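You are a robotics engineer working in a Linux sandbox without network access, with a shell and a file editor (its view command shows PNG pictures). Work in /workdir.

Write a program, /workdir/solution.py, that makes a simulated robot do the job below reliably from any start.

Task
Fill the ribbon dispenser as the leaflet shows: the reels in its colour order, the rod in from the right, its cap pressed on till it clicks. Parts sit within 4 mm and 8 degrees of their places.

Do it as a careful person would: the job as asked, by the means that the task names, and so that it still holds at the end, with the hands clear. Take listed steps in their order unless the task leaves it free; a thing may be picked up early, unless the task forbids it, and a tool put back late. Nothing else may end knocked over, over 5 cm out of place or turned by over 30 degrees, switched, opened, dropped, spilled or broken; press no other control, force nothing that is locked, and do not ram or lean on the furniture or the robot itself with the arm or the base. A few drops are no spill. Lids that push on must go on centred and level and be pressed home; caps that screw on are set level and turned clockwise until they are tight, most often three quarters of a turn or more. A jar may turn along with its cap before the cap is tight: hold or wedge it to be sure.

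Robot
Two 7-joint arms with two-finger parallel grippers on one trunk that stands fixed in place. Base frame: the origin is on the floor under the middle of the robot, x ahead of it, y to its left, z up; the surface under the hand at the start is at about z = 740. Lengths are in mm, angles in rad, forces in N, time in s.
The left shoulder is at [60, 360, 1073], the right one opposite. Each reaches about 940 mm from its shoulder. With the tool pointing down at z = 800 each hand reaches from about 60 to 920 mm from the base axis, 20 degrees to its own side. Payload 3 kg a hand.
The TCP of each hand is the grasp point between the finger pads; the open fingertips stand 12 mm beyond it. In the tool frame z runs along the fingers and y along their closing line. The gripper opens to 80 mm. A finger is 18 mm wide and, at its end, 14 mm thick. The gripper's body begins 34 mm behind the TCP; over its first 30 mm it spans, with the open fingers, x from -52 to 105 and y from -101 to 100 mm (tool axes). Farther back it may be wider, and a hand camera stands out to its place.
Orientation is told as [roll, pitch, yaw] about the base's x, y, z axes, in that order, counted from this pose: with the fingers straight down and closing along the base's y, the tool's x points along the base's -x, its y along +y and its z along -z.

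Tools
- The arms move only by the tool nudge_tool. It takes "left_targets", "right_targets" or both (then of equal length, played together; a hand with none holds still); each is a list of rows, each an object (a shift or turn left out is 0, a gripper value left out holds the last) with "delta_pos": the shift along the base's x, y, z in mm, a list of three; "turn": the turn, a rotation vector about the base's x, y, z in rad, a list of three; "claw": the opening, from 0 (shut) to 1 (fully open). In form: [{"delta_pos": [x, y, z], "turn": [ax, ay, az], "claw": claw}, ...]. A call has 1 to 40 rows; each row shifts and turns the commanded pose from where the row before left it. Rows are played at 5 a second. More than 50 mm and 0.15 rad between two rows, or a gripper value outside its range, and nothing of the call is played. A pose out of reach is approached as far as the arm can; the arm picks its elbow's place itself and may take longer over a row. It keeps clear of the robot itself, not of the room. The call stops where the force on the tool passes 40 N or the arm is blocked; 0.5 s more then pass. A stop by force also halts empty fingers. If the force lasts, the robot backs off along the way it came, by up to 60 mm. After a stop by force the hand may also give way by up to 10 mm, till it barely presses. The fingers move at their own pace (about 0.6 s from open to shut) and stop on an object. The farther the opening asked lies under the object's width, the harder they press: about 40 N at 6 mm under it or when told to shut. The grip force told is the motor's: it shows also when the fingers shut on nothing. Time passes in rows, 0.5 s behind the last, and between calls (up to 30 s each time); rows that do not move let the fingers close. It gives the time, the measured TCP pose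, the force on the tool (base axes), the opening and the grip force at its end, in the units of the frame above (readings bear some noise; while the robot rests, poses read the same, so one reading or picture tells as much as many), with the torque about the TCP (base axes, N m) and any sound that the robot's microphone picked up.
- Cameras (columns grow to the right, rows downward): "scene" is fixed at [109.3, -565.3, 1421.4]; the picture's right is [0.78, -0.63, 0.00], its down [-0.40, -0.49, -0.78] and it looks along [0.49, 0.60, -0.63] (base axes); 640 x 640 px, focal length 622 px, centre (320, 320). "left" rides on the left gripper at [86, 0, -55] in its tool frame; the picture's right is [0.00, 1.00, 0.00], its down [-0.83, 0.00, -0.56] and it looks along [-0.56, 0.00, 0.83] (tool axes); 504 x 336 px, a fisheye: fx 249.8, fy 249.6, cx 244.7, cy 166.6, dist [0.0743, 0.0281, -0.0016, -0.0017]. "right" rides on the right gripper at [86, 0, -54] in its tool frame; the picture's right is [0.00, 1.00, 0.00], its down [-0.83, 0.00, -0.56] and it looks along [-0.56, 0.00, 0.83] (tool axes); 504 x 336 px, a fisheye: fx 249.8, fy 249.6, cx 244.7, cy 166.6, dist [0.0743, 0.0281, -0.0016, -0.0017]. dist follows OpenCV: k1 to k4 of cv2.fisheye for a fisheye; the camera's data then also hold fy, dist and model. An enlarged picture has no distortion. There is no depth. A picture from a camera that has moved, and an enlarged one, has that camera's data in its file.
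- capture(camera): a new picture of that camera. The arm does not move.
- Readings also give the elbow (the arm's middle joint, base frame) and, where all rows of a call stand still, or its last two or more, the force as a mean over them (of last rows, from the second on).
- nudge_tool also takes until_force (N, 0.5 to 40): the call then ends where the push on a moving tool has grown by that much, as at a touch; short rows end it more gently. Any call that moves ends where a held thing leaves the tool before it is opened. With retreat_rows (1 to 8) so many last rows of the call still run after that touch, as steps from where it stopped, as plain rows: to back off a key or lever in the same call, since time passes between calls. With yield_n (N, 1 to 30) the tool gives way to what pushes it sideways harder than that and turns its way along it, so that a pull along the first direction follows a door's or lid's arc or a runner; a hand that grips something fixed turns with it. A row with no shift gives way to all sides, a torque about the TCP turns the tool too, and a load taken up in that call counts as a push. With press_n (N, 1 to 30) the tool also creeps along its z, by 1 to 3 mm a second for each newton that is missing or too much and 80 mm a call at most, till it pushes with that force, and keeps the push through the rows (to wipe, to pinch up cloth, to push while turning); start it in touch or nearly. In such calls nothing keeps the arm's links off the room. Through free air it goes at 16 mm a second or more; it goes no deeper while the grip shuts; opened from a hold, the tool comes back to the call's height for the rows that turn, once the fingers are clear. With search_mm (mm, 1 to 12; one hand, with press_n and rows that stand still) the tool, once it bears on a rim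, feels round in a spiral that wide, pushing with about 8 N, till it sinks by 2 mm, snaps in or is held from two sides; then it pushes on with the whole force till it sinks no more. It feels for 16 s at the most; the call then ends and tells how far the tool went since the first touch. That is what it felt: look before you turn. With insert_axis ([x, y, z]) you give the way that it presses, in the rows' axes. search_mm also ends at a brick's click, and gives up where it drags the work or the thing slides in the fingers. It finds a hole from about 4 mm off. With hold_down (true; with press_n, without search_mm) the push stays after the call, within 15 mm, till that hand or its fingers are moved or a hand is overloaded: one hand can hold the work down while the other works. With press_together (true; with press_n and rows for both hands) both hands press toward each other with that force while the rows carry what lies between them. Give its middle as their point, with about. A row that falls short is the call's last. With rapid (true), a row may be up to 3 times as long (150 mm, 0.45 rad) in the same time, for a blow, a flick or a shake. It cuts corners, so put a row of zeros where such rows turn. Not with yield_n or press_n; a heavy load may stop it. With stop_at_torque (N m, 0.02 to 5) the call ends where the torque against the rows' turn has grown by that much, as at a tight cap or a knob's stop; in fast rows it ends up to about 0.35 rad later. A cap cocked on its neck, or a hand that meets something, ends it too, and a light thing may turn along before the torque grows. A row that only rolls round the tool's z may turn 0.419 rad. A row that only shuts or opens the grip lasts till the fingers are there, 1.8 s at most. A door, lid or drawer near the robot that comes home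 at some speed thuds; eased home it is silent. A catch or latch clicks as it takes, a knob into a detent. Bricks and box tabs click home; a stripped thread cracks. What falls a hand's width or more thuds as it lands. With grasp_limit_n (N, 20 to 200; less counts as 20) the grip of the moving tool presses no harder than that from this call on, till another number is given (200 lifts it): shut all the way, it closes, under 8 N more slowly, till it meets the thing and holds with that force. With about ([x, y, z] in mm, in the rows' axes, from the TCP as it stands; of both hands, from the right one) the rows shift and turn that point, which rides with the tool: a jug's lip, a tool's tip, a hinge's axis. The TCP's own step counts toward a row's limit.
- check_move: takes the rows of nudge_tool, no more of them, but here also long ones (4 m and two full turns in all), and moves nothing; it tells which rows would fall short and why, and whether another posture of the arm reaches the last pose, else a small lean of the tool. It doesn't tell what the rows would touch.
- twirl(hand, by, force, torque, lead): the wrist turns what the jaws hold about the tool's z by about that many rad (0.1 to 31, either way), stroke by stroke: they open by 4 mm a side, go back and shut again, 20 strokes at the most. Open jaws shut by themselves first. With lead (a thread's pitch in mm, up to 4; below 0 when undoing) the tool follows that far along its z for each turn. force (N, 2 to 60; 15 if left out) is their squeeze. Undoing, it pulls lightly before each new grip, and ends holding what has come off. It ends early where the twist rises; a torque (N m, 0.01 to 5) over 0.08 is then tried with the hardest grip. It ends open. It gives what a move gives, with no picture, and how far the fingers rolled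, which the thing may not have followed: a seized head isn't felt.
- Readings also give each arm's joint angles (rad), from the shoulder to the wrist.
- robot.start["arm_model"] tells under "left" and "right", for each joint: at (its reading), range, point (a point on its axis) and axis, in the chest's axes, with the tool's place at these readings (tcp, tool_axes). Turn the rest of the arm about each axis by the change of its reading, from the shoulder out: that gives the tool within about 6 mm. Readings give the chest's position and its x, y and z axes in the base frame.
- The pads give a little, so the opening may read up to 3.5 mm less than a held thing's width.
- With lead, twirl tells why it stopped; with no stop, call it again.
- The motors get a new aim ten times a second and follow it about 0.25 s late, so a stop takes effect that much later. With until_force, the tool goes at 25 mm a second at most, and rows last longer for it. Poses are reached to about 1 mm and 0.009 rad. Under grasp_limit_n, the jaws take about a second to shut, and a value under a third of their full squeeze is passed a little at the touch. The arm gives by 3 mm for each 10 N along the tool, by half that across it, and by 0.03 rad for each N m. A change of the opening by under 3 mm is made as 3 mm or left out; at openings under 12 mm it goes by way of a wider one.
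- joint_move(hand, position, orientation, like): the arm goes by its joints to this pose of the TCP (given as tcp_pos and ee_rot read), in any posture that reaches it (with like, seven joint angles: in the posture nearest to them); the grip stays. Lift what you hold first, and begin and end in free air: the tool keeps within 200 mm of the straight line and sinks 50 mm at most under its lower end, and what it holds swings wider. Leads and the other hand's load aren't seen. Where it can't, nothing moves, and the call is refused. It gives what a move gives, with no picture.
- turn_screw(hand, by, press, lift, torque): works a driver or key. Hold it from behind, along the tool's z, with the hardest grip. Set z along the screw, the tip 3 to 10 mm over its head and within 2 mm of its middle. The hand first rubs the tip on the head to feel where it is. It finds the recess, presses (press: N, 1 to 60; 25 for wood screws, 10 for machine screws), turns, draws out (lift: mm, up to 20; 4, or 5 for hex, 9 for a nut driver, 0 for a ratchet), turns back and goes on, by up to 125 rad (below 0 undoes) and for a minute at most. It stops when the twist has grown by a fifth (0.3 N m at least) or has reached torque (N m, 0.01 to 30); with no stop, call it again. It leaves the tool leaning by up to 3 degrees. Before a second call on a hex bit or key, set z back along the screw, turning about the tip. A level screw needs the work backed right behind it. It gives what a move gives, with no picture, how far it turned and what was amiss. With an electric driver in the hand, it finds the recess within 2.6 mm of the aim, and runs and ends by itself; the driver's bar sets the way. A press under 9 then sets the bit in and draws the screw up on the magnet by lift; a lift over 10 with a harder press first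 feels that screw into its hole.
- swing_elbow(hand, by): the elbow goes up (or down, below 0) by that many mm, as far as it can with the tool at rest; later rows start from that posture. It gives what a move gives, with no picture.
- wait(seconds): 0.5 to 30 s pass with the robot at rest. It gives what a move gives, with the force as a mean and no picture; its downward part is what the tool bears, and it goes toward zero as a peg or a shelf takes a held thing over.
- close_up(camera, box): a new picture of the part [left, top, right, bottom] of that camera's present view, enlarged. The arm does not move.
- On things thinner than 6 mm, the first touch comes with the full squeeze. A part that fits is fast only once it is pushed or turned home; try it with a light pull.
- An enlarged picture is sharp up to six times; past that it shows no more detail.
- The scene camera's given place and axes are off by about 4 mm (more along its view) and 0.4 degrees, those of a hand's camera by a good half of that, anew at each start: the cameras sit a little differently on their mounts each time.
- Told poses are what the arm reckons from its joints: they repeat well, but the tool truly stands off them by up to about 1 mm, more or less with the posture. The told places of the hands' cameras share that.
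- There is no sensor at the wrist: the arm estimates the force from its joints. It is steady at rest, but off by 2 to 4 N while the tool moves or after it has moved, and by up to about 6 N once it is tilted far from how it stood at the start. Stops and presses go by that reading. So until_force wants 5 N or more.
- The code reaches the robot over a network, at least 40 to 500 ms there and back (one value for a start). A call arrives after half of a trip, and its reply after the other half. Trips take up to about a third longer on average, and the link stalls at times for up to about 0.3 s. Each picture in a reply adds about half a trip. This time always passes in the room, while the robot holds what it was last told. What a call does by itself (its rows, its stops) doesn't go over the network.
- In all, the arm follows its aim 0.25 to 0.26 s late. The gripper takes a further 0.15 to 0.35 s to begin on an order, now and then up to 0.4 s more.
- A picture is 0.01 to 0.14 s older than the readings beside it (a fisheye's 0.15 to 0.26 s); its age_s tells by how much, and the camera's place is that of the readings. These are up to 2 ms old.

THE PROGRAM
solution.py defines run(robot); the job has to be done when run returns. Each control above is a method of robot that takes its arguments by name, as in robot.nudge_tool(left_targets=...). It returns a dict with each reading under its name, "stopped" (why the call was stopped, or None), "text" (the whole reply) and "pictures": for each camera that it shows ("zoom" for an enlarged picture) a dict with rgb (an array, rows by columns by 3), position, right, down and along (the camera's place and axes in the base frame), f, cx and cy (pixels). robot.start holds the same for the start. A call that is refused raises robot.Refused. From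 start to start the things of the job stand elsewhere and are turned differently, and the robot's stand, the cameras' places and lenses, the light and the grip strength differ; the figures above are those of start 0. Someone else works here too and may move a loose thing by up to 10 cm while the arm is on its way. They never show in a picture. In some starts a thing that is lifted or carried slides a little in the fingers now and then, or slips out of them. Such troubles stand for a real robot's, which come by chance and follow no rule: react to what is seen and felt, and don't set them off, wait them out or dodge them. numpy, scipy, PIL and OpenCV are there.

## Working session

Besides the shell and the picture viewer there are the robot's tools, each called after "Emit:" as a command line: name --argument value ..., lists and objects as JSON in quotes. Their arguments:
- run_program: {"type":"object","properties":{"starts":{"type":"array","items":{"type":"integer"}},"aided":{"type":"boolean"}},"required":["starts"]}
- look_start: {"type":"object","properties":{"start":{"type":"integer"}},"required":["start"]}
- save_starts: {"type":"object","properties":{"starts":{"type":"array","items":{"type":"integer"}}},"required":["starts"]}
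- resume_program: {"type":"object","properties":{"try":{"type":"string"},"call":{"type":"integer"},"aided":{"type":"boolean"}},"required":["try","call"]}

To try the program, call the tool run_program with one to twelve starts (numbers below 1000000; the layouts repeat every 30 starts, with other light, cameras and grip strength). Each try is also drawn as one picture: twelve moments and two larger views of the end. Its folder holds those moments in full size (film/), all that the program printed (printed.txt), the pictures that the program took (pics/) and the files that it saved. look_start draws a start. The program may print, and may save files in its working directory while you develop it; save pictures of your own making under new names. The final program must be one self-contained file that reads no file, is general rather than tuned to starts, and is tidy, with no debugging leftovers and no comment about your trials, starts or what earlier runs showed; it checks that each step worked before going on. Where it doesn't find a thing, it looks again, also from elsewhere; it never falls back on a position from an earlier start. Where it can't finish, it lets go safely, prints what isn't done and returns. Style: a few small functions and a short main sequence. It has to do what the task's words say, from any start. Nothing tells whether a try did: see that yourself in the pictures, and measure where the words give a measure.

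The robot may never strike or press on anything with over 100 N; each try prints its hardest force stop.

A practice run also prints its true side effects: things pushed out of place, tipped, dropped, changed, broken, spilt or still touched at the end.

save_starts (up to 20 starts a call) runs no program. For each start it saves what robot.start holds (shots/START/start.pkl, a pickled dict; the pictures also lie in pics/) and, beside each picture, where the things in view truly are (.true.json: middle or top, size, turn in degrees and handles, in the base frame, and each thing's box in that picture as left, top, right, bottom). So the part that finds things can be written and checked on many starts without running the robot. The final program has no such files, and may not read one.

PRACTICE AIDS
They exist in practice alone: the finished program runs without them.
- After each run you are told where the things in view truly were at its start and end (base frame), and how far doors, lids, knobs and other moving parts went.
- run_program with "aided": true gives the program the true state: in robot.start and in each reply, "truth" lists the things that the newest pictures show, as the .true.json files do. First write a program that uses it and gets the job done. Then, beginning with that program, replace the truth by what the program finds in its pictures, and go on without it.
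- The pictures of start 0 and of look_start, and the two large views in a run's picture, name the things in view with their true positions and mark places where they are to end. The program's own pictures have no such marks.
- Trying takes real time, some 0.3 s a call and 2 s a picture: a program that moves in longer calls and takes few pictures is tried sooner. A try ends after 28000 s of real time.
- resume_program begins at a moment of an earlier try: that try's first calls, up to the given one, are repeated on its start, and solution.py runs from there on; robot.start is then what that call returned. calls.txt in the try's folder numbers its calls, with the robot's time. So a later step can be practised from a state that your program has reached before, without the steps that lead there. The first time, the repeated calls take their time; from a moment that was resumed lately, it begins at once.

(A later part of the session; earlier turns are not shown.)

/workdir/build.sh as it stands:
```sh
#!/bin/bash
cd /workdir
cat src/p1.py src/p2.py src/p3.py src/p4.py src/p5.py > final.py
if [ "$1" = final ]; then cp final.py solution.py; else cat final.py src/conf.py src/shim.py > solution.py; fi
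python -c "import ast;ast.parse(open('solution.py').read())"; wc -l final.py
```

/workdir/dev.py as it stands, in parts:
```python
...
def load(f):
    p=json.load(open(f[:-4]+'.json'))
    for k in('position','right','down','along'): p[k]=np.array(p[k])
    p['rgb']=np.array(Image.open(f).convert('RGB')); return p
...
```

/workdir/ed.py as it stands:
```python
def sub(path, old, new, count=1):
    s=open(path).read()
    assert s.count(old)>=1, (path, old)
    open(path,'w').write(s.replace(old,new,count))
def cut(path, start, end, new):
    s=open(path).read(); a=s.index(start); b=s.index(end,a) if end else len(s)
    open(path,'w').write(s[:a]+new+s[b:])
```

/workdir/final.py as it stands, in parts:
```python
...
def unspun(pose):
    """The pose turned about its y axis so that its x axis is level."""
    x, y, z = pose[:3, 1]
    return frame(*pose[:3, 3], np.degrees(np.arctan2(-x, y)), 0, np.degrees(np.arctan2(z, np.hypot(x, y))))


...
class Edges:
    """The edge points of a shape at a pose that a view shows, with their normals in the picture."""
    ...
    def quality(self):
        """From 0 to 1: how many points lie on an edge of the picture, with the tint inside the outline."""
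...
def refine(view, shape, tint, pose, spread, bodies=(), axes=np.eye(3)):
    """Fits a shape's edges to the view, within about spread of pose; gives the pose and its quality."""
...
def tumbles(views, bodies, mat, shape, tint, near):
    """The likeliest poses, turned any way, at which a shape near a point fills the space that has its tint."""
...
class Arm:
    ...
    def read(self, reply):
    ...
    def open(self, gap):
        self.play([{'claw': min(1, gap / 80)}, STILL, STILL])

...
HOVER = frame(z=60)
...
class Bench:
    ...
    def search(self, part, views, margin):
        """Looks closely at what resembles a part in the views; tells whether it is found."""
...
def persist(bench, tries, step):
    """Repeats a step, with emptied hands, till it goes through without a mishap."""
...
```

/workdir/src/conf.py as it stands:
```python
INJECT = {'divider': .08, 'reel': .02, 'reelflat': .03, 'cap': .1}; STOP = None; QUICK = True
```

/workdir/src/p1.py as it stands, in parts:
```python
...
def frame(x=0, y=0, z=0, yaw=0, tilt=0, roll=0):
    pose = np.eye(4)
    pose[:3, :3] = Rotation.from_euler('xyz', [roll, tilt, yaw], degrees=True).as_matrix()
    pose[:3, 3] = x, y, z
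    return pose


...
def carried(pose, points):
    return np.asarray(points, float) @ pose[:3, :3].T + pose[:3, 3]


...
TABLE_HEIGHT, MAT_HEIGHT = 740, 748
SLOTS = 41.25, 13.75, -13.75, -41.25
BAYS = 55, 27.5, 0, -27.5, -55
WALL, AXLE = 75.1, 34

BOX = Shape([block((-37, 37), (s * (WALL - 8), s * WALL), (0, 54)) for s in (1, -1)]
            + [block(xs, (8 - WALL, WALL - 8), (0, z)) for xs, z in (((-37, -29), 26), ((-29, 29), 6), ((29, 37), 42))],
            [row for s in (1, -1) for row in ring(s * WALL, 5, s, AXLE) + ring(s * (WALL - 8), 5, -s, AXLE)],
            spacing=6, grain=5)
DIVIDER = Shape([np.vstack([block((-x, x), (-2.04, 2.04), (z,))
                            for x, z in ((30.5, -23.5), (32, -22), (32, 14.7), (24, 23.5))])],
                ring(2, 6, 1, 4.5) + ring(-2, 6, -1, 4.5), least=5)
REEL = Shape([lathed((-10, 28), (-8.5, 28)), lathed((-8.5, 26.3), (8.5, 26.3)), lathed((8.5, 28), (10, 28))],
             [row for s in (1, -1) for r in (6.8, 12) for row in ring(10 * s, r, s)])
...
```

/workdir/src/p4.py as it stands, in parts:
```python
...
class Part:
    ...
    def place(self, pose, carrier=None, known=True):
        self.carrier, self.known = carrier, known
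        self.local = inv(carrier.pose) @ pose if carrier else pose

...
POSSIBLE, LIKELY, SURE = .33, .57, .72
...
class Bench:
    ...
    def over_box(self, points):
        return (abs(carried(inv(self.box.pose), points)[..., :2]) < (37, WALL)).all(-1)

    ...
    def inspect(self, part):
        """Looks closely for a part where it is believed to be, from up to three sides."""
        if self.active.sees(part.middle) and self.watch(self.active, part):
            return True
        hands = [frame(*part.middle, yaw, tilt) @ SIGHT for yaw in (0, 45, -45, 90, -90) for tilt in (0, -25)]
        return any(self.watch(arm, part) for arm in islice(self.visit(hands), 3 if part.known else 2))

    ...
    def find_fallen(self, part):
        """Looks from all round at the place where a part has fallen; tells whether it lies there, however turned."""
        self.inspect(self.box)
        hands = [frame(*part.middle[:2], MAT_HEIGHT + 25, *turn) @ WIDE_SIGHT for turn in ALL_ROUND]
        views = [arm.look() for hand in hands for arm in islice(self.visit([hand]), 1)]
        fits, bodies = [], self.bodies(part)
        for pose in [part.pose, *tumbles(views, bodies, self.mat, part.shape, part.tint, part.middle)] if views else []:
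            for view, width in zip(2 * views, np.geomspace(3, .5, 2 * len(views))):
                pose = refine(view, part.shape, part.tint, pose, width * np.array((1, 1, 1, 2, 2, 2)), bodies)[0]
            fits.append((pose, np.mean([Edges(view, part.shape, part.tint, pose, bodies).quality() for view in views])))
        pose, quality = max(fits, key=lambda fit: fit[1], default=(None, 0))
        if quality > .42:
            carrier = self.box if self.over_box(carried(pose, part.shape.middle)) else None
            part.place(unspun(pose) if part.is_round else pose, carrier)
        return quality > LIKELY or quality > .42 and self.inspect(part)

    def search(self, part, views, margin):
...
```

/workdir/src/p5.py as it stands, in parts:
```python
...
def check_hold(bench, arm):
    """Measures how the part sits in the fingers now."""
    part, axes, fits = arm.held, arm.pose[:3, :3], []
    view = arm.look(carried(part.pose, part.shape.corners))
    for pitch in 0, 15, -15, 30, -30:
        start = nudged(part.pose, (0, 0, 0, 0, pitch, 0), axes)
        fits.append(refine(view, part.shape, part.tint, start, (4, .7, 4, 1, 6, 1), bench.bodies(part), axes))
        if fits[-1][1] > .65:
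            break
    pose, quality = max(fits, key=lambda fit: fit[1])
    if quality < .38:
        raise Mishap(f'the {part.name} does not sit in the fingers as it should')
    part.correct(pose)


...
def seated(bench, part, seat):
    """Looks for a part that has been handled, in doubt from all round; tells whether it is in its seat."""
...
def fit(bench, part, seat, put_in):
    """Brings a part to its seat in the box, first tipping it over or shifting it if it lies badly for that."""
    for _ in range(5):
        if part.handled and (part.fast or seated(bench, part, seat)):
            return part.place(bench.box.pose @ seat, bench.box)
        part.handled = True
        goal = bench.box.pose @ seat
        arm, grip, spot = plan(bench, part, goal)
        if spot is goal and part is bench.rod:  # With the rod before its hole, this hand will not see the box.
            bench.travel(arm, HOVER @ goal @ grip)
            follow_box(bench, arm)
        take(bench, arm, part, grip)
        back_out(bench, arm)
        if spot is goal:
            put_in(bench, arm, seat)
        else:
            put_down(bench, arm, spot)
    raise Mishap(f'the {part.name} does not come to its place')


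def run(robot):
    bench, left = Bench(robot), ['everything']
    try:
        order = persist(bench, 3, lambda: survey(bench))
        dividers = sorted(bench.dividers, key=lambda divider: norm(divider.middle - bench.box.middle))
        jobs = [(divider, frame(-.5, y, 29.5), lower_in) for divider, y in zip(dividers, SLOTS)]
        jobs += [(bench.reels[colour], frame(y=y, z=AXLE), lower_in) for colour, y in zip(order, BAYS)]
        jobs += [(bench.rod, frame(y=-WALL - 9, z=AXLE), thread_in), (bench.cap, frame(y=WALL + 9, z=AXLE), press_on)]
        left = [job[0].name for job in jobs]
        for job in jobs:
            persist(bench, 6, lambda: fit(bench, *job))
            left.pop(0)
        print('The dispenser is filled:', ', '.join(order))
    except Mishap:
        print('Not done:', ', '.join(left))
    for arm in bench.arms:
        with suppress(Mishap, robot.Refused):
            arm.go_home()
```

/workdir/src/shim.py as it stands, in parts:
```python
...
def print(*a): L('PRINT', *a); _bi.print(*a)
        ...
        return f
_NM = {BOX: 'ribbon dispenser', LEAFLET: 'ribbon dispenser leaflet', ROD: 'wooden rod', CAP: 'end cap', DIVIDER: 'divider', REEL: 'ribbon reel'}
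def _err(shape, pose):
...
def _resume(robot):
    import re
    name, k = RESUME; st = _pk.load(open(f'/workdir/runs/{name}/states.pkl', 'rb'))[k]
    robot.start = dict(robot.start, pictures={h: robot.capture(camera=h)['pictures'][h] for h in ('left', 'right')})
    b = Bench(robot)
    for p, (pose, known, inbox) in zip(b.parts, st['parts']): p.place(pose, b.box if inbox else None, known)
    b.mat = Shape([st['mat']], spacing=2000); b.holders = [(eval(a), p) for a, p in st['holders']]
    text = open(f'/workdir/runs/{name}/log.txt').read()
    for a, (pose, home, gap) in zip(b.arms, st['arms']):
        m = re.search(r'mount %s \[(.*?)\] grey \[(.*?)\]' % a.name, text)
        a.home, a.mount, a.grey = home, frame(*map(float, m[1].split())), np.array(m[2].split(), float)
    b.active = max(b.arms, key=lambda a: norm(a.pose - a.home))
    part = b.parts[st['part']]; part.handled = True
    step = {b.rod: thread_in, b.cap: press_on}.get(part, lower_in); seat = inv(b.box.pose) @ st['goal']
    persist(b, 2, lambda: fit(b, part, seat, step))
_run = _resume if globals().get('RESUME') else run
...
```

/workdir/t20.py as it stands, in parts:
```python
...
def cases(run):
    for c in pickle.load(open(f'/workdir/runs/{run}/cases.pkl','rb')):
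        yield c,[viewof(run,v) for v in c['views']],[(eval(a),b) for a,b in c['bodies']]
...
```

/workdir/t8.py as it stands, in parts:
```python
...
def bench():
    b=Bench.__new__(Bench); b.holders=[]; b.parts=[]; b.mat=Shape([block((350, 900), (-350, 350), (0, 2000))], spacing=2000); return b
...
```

```bash
cd /workdir && cat > e4.py <<'EOF'
from ed import *
sub('src/p1.py', '''SLOTS = 41.25, 13.75, -13.75, -41.25
BAYS = 55, 27.5, 0, -27.5, -55
WALL, AXLE = 75.1, 34
''', '''WALL, AXLE = 75.1, 34
SLOTS = [frame(-.5, y, 29.5) for y in (41.25, 13.75, -13.75, -41.25)]
BAYS = [frame(y=y, z=AXLE) for y in (55, 27.5, 0, -27.5, -55)]
''')
sub('src/p4.py', '''        fits, bodies = [], self.bodies(part)
        for pose in [part.pose, *tumbles(views, bodies, self.mat, part.shape, part.tint, part.middle)] if views else []:
''', '''        if not views:
            return False
        fits, bodies = [], self.bodies(part)
        seats = [self.box.pose @ seat for seat in {DIVIDER: SLOTS, REEL: BAYS}.get(part.shape, ())]
        for pose in [part.pose, *seats, *tumbles(views, bodies, self.mat, part.shape, part.tint, part.middle)]:
''')
sub('src/p4.py', "pose, quality = max(fits, key=lambda fit: fit[1], default=(None, 0))", "pose, quality = max(fits, key=lambda fit: fit[1])")
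sub('src/p5.py', '''        jobs = [(divider, frame(-.5, y, 29.5), lower_in) for divider, y in zip(dividers, SLOTS)]
        jobs += [(bench.reels[colour], frame(y=y, z=AXLE), lower_in) for colour, y in zip(order, BAYS)]
''', '''        jobs = [(divider, slot, lower_in) for divider, slot in zip(dividers, SLOTS)]
        jobs += [(bench.reels[colour], bay, lower_in) for colour, bay in zip(order, BAYS)]
''')
sub('src/p5.py', '''        if part.handled and (part.fast or seated(bench, part, seat)):
''', '''        if part.fast or part.handled and seated(bench, part, seat) and part is not bench.cap:
''')
EOF
python3 e4.py && ./build.sh && cat > t35.py <<'EOF'
"""quality of the seats as candidates in all saved fallen cases, against the truth"""
import sys,time
from t20 import *
N={'DIVIDER':'divider','REEL':'ribbon reel'}
for f in sorted(glob.glob('runs/*/cases.pkl')):
    run=f.split('/')[1]
    if int(run[:3])<20 or int(run[:3])%2!=int(sys.argv[1]): continue
    try: C=list(cases(run))
    except Exception as e: print(run,'skip',repr(e)[:50]); continue
    for k,(c,views,bodies) in enumerate(C):
        if c['shape'] not in N: continue
        shape=eval(c['shape']); tint=c['tint']; box=[b for a,b in bodies if a is BOX][0]; out=[]; t=time.time()
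        for seat in {DIVIDER:SLOTS,REEL:BAYS}[shape]:
            pose=box@seat
            for view, width in zip(2 * views, np.geomspace(3, .5, 2 * len(views))):
                pose = refine(view, shape, tint, pose, width * np.array((1, 1, 1, 2, 2, 2)), bodies)[0]
            q=np.mean([Edges(view, shape, tint, pose, bodies).quality() for view in views])
            d=min([norm(carried(pose,shape.middle)-x['centre']) for x in c['truth'] if x['name']==N[c['shape']]]+[999])
            out.append('%.2f(%.0f)'%(q,d))
        print(run,k,tint,*out,'t %.1f'%(time.time()-t),flush=True)
EOF
(python3 t35.py 0 > /tmp/a0 2>&1 & python3 t35.py 1 > /tmp/a1 2>&1; wait); cat /tmp/a0 /tmp/a1
```

```text
1257 final.py
022_start15 0 wood 0.00(2) 0.00(1) 0.20(24) 0.14(58) t 0.5
022_start15 1 green 0.00(2) 0.03(3) 0.33(2) 0.09(25) 0.00(58) t 0.9
022_start15 2 green 0.00(1) 0.00(7) 0.36(3) 0.07(25) 0.00(56) t 1.0
022_start18 0 red 0.00(123) 0.00(147) 0.00(132) 0.00(107) 0.00(82) t 0.7
022_start20 0 yellow 0.00(1) 0.05(23) 0.11(54) 0.07(80) 0.00(109) t 0.8
022_start24 0 red 0.00(122) 0.00(145) 0.00(153) 0.00(124) 0.00(101) t 0.6
022_start24 1 blue 0.00(1) 0.00(2) 0.00(1) 0.00(30) 0.00(53) t 0.6
022_start29 0 wood 0.00(1) 0.55(1) 0.20(9) 0.11(52) t 0.7
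024_start61 0 yellow 0.00(2) 0.08(29) 0.10(56) 0.10(85) 0.04(109) t 0.7
024_start64 0 red 0.00(133) 0.00(157) 0.00(140) 0.00(110) 0.00(87) t 0.6
024_start72 0 green 0.00(1) 0.00(2) 0.00(26) 0.00(53) 0.00(81) t 0.2
024_start86 0 wood 0.00(1) 0.21(32) 0.17(51) 0.18(78) t 0.9
024_start86 1 yellow 0.00(1) 0.07(28) 0.07(55) 0.09(83) 0.05(107) t 0.7
032_start121 0 pink 0.00(3) 0.00(2) 0.00(2) 0.00(1) 0.00(26) t 0.2
032_start123 0 wood 0.00(1) 0.00(1) 0.00(1) 0.20(26) t 0.3
032_start123 1 red 0.00(133) 0.00(160) 0.00(177) 0.00(147) 0.00(119) t 0.6
032_start126 0 red 0.00(100) 0.00(123) 0.00(151) 0.00(172) 0.00(143) t 0.6
032_start132 0 red 0.00(98) 0.00(120) 0.00(144) 0.00(163) 0.00(134) t 1.1
032_start134 0 wood 0.20(111) 0.19(115) 0.12(129) 0.15(143) t 1.0
032_start134 1 green 0.00(3) 0.00(1) 0.35(2) 0.05(25) 0.00(52) t 0.9
032_start141 0 yellow 0.00(2) 0.06(24) 0.07(54) 0.08(82) 0.00(109) t 0.8
032_start149 0 red 0.00(133) 0.00(161) 0.00(144) 0.00(125) 0.00(104) t 0.7
032_start171 0 wood 0.17(137) 0.16(146) 0.17(162) 0.19(185) t 1.1
023_start30 0 pink 0.00(2) 0.00(1) 0.00(1) 0.00(1) 0.00(27) t 0.2
023_start30 1 pink 0.00(2) 0.00(1) 0.00(2) 0.00(1) 0.00(26) t 0.4
023_start31 0 wood 0.00(1) 0.20(27) 0.13(54) 0.17(83) t 0.9
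023_start31 1 red 0.00(155) 0.00(181) 0.00(168) 0.00(134) 0.00(108) t 0.6
023_start34 0 pink 0.00(2) 0.00(3) 0.00(2) 0.00(1) 0.00(26) t 0.2
023_start39 0 green 0.00(1) 0.00(1) 0.00(27) 0.00(57) 0.00(83) t 0.2
023_start51 0 red 0.00(119) 0.00(140) 0.00(163) 0.00(162) 0.00(137) t 0.6
023_start51 1 pink 0.00(1) 0.00(0) 0.00(1) 0.00(1) 0.00(26) t 0.2
029_start101 0 wood 0.00(1) 0.20(29) 0.16(53) 0.12(75) t 0.9
029_start103 0 red 0.00(149) 0.00(170) 0.00(194) 0.00(180) 0.00(159) t 0.4
029_start109 0 wood 0.00(1) 0.00(2) 0.00(1) 0.33(10) t 0.3
029_start109 1 wood 0.00(2) 0.00(1) 0.00(2) 0.33(10) t 0.3
029_start111 0 wood 0.00(2) 0.00(1) 0.00(1) 0.14(28) t 0.3
029_start113 0 green 0.00(1) 0.00(1) 0.00(28) 0.00(59) 0.00(83) t 0.2
029_start113 1 green 0.00(1) 0.00(1) 0.00(25) 0.00(56) 0.00(83) t 0.8
029_start115 0 wood 0.00(2) 0.00(2) 0.04(25) 0.11(60) t 0.4
029_start115 1 pink 0.00(2) 0.00(3) 0.00(3) 0.00(2) 0.48(2) t 0.3
029_start117 0 wood 0.00(2) 0.00(2) 0.09(27) 0.13(52) t 0.2
029_start117 1 wood 0.00(2) 0.00(2) 0.00(2) 0.13(23) t 0.4
029_start117 2 green 0.00(2) 0.00(2) 0.00(26) 0.00(55) 0.00(81) t 0.2
029_start117 3 blue 0.00(2) 0.00(1) 0.00(1) 0.00(25) 0.00(62) t 0.5
029_start119 0 wood 0.00(1) 0.18(24) 0.17(57) 0.14(78) t 0.9
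029_start119 1 red 0.00(134) 0.00(160) 0.00(147) 0.00(130) 0.00(111) t 0.9
029_start119 2 green 0.00(1) 0.00(1) 0.00(27) 0.00(44) 0.00(78) t 0.8
029_start122 0 red 0.00(219) 0.00(218) 0.00(188) 0.00(163) 0.00(136) t 1.3
029_start122 1 red 0.00(213) 0.00(217) 0.00(192) 0.00(164) 0.00(137) t 1.3
029_start122 2 red 0.00(220) 0.00(219) 0.00(188) 0.00(165) 0.00(139) t 1.4
029_start122 3 red 0.00(215) 0.00(215) 0.00(188) 0.00(168) 0.00(136) t 1.3
029_start122 4 red 0.00(216) 0.00(217) 0.00(191) 0.00(162) 0.00(139) t 1.2
029_start124 0 wood 0.17(101) 0.16(108) 0.13(119) 0.20(127) t 1.1
029_start124 1 wood 0.17(117) 0.15(122) 0.17(136) 0.21(159) t 1.1
029_start124 2 wood 0.00(1) 0.18(26) 0.18(53) 0.18(84) t 0.9
029_start124 3 yellow 0.00(1) 0.03(26) 0.07(56) 0.07(79) 0.04(97) t 1.0
029_start124 4 green 0.00(1) 0.00(2) 0.00(28) 0.00(59) 0.00(84) t 0.2
```

```bash
cd /workdir && python3 - <<'EOF'
import glob,re,collections,numpy as np
Q=collections.defaultdict(list)
for f in sorted(glob.glob('runs/0[23]*/log.txt')):
    if int(f[5:8])<22: continue
    L=open(f).read().split('\n')
    for i,l in enumerate(L):
        if 'SEATED' in l and 'watch' in L[i-1]:
            m=re.search(r'pic \d+ (\w+) (\w+) q ([\d.]+)',L[i-1])
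            if m:
                k=i-1; n=0
                while 'watch' in L[k-1] and 'FAIL' in L[k-1]: k-=1; n+=1
                Q[m[1]+' '+m[2]].append((float(m[3]),n))
for k,v in Q.items():
    v=np.array(v); print(k,len(v),np.percentile(v[:,0],[0,5,25,50]).round(2),'retries',np.bincount(v[:,1].astype(int)))
EOF
sed -n '/locate green/,$p' runs/022_start15/log.txt | grep -n "FALLEN\|SEATED\|MISHAP\|watch" | head -30 | cut -c1-200
```

```text
divider wood 214 [0.84 0.9  0.92 0.93] retries [214]
reel red 51 [0.58 0.64 0.66 0.7 ] retries [51]
reel yellow 51 [0.58 0.65 0.7  0.74] retries [51]
reel green 49 [0.53 0.57 0.59 0.62] retries [49]
reel blue 49 [0.5  0.53 0.58 0.59] retries [49]
reel pink 48 [0.54 0.6  0.72 0.76] retries [48]
rod wood 44 [0.68 0.86 0.92 0.93] retries [44]
3:[88 t143 cpu15] watch left ok pic 88 reel green q 0.90 0.89 0.28 0.27 at [543.2 192.3 758.8  -3.8   0.2  90.1] moved 4.9 err [-0.8 -0.7  0.8] (y73.0 t0)
7:[93 t152 cpu16] watch right ok pic 93 reel blue q 0.92 0.90 0.24 0.22 at [ 596.8 -231.8  758.4    6.5    0.1   90.2] moved 4.2 err [-0.2  0.2  0.4] (y116.0 t0)
11:[98 t161 cpu17] watch left ok pic 98 reel pink q 0.91 0.90 0.28 0.28 at [631.4 247.3 759.1   5.9   0.1  90.1] moved 10.4 err [-0.6 -0.7  1.1] (y-96.0 t0)
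15:[103 t174 cpu21] watch right ok pic 103 rod wood q 0.87 0.88 0.88 0.53 at [ 435.3 -354.   763.5    0.2   -0.     0.3] moved 10.8 err [ 0. -0. -0.] (y-87.0 t90)
18:[106 t179 cpu22] watch right ok pic 106 cap black q 0.88 0.88 0.81 0.52 at [422.6 -22.8 757.3   3.6   0.   90. ] moved 1.5 err [-0.4  0.2  0.3] (y-166.0 t0)
21:[112 t191 cpu22] watch left ok pic 112 divider wood q 0.97 at [434.   78.3 773.    0.1  -0.1   0.1] moved 0.6 err [-1.  -0.7  2. ] (y-90.0 t0)
26:[122 t208 cpu22] watch left ok pic 122 dispenser white q 0.88 at [559.6 -75.8 748.2   0.   -0.    0. ] moved 1.4 err [-0.5 -0.8  0.2] (y-90.0 t0)
33:[129 t220 cpu22] watch left ok pic 129 dispenser white q 0.90 at [559.6 -76.2 748.5   0.1  -0.    0. ] moved 0.5 err [-0.5 -0.2  0.5] (y-90.0 t0)
35:[130 t220 cpu22] watch left ok pic 130 divider wood q 0.89 at [558.3 -35.  779.3   0.3   0.5   0.1] moved 1.5 err [-1.7 -1.   2.3] (y-90.0 t0)
36:[130 t220 cpu22] SEATED divider [-1.2 41.2 30.8  0.2  0.5  0.1] apart 1.5
38:[134 t226 cpu22] watch left ok pic 134 divider wood q 0.91 at [434.2 120.2 772.8   0.   -0.2   0. ] moved 0.2 err [-0.8 -0.8  1.8] (y-90.0 t0)
43:[143 t243 cpu22] watch left ok pic 143 dispenser white q 0.89 at [559.8 -76.5 748.3   0.1  -0.    0. ] moved 0.3 err [-0.2 -0.5  0.3] (y-90.0 t0)
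50:[150 t255 cpu23] watch left ok pic 150 dispenser white q 0.91 at [559.5 -76.3 747.9   0.1  -0.    0. ] moved 0.4 err [-0.5 -0.3 -0.1] (y-90.0 t0)
52:[151 t255 cpu23] watch left ok pic 151 divider wood q 0.91 at [558.5 -63.3 778.4   0.3   0.2   0.1] moved 1.0 err [-1.5 -1.3  1.4] (y-90.0 t0)
53:[151 t255 cpu23] SEATED divider [-1.  13.  30.5  0.2  0.2  0.1] apart 1.0
55:[155 t261 cpu23] watch left ok pic 155 divider wood q 0.93 at [434.  162.4 772.8   0.   -0.1   0. ] moved 0.3 err [-1.  -0.6  1.8] (y-90.0 t0)
61:[165 t278 cpu23] MISHAP in fit the divider slipped from the fingers
64:[168 t281 cpu23] watch left ok pic 168 dispenser white q 0.86 at [559.7 -76.5 747.9   0.1  -0.1   0. ] moved 0.2 err [-0.3 -0.5 -0.1] (y-90.0 t0)
66:[188 t313 cpu42] FALLEN True [-109.2  142.2   25.7 -179.3    0.    -0.6] err [-0.7 -1.5  2.6] (y-89.0 t0)
69:[194 t345 cpu43] watch left ok pic 194 divider wood q 0.95 at [449.6  65.7 772.8   0.7  -0.2   0.1] moved 1.0 err [-1.4 -1.3  1.8] (y-89.0 t0)
74:[207 t367 cpu43] watch left ok pic 207 dispenser white q 0.90 at [559.6 -76.6 748.2   0.1  -0.    0. ] moved 0.4 err [-0.4 -0.6  0.2] (y-90.0 t0)
81:[214 t378 cpu43] watch left ok pic 214 dispenser white q 0.90 at [559.4 -76.2 748.3   0.2  -0.    0. ] moved 0.4 err [-0.6 -0.2  0.3] (y-90.0 t0)
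83:[215 t378 cpu43] watch left ok pic 215 divider wood q 0.90 at [558.3 -90.5 779.3   0.2   0.7   0.1] moved 1.8 err [-1.7 -1.5  2.3] (y-90.0 t0)
84:[215 t378 cpu43] SEATED divider [ -1.2 -14.3  31.    0.1   0.7   0.1] apart 1.8
86:[219 t384 cpu43] watch left ok pic 219 divider wood q 0.93 at [434.2 204.1 772.8  -0.   -0.1   0. ] moved 0.3 err [-0.8 -0.9  1.8] (y-90.0 t0)
91:[232 t407 cpu43] watch left ok pic 232 dispenser white q 0.90 at [559.6 -76.1 748.3   0.2  -0.    0. ] moved 0.1 err [-0.5 -0.1  0.3] (y-90.0 t0)
98:[241 t421 cpu43] watch left ok pic 241 dispenser white q 0.91 at [559.1 -76.2 748.3   0.1  -0.    0. ] moved 0.5 err [-0.9 -0.2  0.3] (y-90.0 t0)
100:[242 t421 cpu43] watch left ok pic 242 divider wood q 0.91 at [ 558.  -118.2  778.9    0.5    0.5    0.1] moved 1.4 err [-2.  -1.2  1.9] (y-90.0 t0)
101:[242 t421 cpu43] SEATED divider [ -1.2 -42.   30.6   0.4   0.5   0.1] apart 1.4
104:[248 t433 cpu43] watch right ok pic 248 reel red q 0.84 at [ 741.7 -304.1  750.4  -87.4   -0.    90. ] moved 0.2 err [-0.3 -0.1  0.4] (y119.0 t0)
```

```bash
cd /workdir && cat > e4.py <<'EOF'
from ed import *
sub('src/p4.py', '''        if quality > .42:
            carrier = self.box if self.over_box(carried(pose, part.shape.middle)) else None
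            part.place(unspun(pose) if part.is_round else pose, carrier)
        return quality > LIKELY or quality > .42 and self.inspect(part)
''', '''        if quality < .25:
            return False
        carrier = self.box if self.over_box(carried(pose, part.shape.middle)) else None
        part.place(unspun(pose) if part.is_round else pose, carrier)
        return quality > LIKELY or self.inspect(part)
''')
EOF
python3 e4.py && python3 - <<'EOF'
import pickle
S=pickle.load(open('/workdir/runs/032_start134/states.pkl','rb'))
print([(k,s['n'],s['part']) for k,s in enumerate(S)])
EOF
cat src/conf.py; cat build.sh
```

```text
[(0, 102, 5), (1, 138, 5), (2, 159, 5), (3, 179, 2), (4, 206, 4), (5, 229, 3), (6, 251, 6), (7, 273, 6), (8, 294, 7), (9, 315, 7), (10, 339, 8), (11, 357, 8)]


INJECT = {'divider': .08, 'reel': .02, 'reelflat': .03, 'cap': .1}; STOP = None; QUICK = True
#!/bin/bash
cd /workdir
cat src/p1.py src/p2.py src/p3.py src/p4.py src/p5.py > final.py
if [ "$1" = final ]; then cp final.py solution.py; else cat final.py src/conf.py src/shim.py > solution.py; fi
python -c "import ast;ast.parse(open('solution.py').read())"; wc -l final.py
```

```bash
cd /workdir && python3 - <<'EOF'
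from ed import *
sub('src/shim.py', "    persist(b, 2, lambda: fit(b, part, seat, step))", "    if INJECT.get('lost'): part.place(HOVER @ st['goal'], known=False)\n    persist(b, 2, lambda: fit(b, part, seat, step))")
open('src/conf.py','w').write("\n\nINJECT = {'lost': 1}; STOP = None; QUICK = True; RESUME = ('032_start134', 11)\n")
EOF
./build.sh
```

```text
1258 final.py
```

Emit:
resume_program --try "032_start134" --call 375 --aided true

```text
start 134: the program ran to its end; ended at 721 s after 26 calls; force stops 0; side effects: none; picture: runs/033_start134/film.png
truly, at the start (base frame, mm): divider middle [385.0, 355.0, 771.0], turned -90.0 degrees; divider middle [385.0, 313.0, 771.0], turned -90.0 degrees; divider middle [385.0, 271.0, 771.0], turned -90.0 degrees; divider middle [385.0, 229.0, 771.0], turned -90.0 degrees; ribbon reel middle [585.0, -195.0, 758.0], turned -90.0 degrees; ribbon reel middle [580.0, 228.0, 758.0], turned 8.0 degrees; ribbon reel middle [470.0, 423.0, 758.0], turned 140.0 degrees; ribbon reel middle [557.0, -53.0, 758.0], turned 87.0 degrees; ribbon reel middle [604.0, 419.0, 758.0], turned -115.0 degrees; wooden rod middle [385.0, -123.0, 764.0], turned -86.0 degrees; end cap middle [364.0, 87.0, 757.0], turned -166.0 degrees; ribbon dispenser leaflet middle [776.0, 15.0, 873.0], turned -97.0 degrees; ribbon dispenser middle [510.0, 75.0, 775.0], turned -90.0 degrees; ribbon dispenser board middle [470.0, 75.0, 752.0], turned -90.0 degrees
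truly, at the end (base frame, mm): divider middle [510.0, 34.0, 777.0], turned -90.0 degrees; divider middle [510.0, 62.0, 777.0], turned -90.0 degrees; divider middle [509.0, 89.0, 777.0], turned -90.0 degrees; divider middle [510.0, 116.0, 777.0], turned 90.0 degrees; ribbon reel middle [507.0, 130.0, 782.0], turned -180.0 degrees; ribbon reel middle [510.0, 102.0, 782.0], turned 0.0 degrees; ribbon reel middle [508.0, 75.0, 782.0], turned -180.0 degrees; ribbon reel middle [557.0, -53.0, 758.0], turned 87.0 degrees; ribbon reel middle [604.0, 419.0, 758.0], turned -115.0 degrees; wooden rod middle [385.0, -123.0, 764.0], turned -85.0 degrees; end cap middle [364.0, 87.0, 757.0], turned -166.0 degrees; ribbon dispenser middle [510.0, 75.0, 775.0], turned -90.0 degrees; ribbon dispenser board middle [470.0, 75.0, 752.0], turned -90.0 degrees; ribbon dispenser leaflet middle [776.0, 15.0, 873.0], turned -97.0 degrees
```

```bash
cd /workdir && cut -c1-220 runs/033_start134/log.txt; ./build.sh final; awk 'length>120' solution.py | wc -l; grep -n "truth\|open(\|pickle" solution.py
```

```text
[2 t0 cpu1] locate green reel
[3 t0 cpu1] watch left ok pic 3 dispenser white q 0.93 at [509.8  74.7 748.6  -0.   -0.    0. ] moved 0.2 err [-0.2 -0.3  0.6] (y-90.0 t0)
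[20 t693 cpu1] untwist left [1.175, -0.009, -0.553, 2.222, -0.117, 0.915, 1.393] [-0.094, -0.159, -0.152, 2.391, -0.031, 0.906, -0.223] None
[25 t721 cpu18] fit pic 9 reel green q 0.09 0.57 0.54 0.53 at [507.2  74.9 783.4 169.5 -78.4   8.7] moved 8.6 err [-0.8 -0.1  1.4] (y-180.0 t90)
[26 t721 cpu18] watch right ok pic 26 reel green q 0.65 at [507.1  75.6 782.8   0.2  -7.1   0.2] moved 2.9 err [-0.9  0.6  0.8] (y-180.0 t90)
[26 t721 cpu18] FALLEN True [-2.7  0.9 34.2  0.3  0.   0.2] err [-0.9  0.6  0.8] (y-180.0 t90)
[26 t721 cpu18] SEATED green reel [ 0.  0. 34.  0. -0.  0.] apart 0.0
[26 t721 cpu18] END real 357
1258 final.py
0
518:            self.open(self.gap + 15)
579:    def open(self, gap):
999:    arm.open(gap)
1015:        arm.open(gap)
1040:    arm.open(arm.gap + 11)
```

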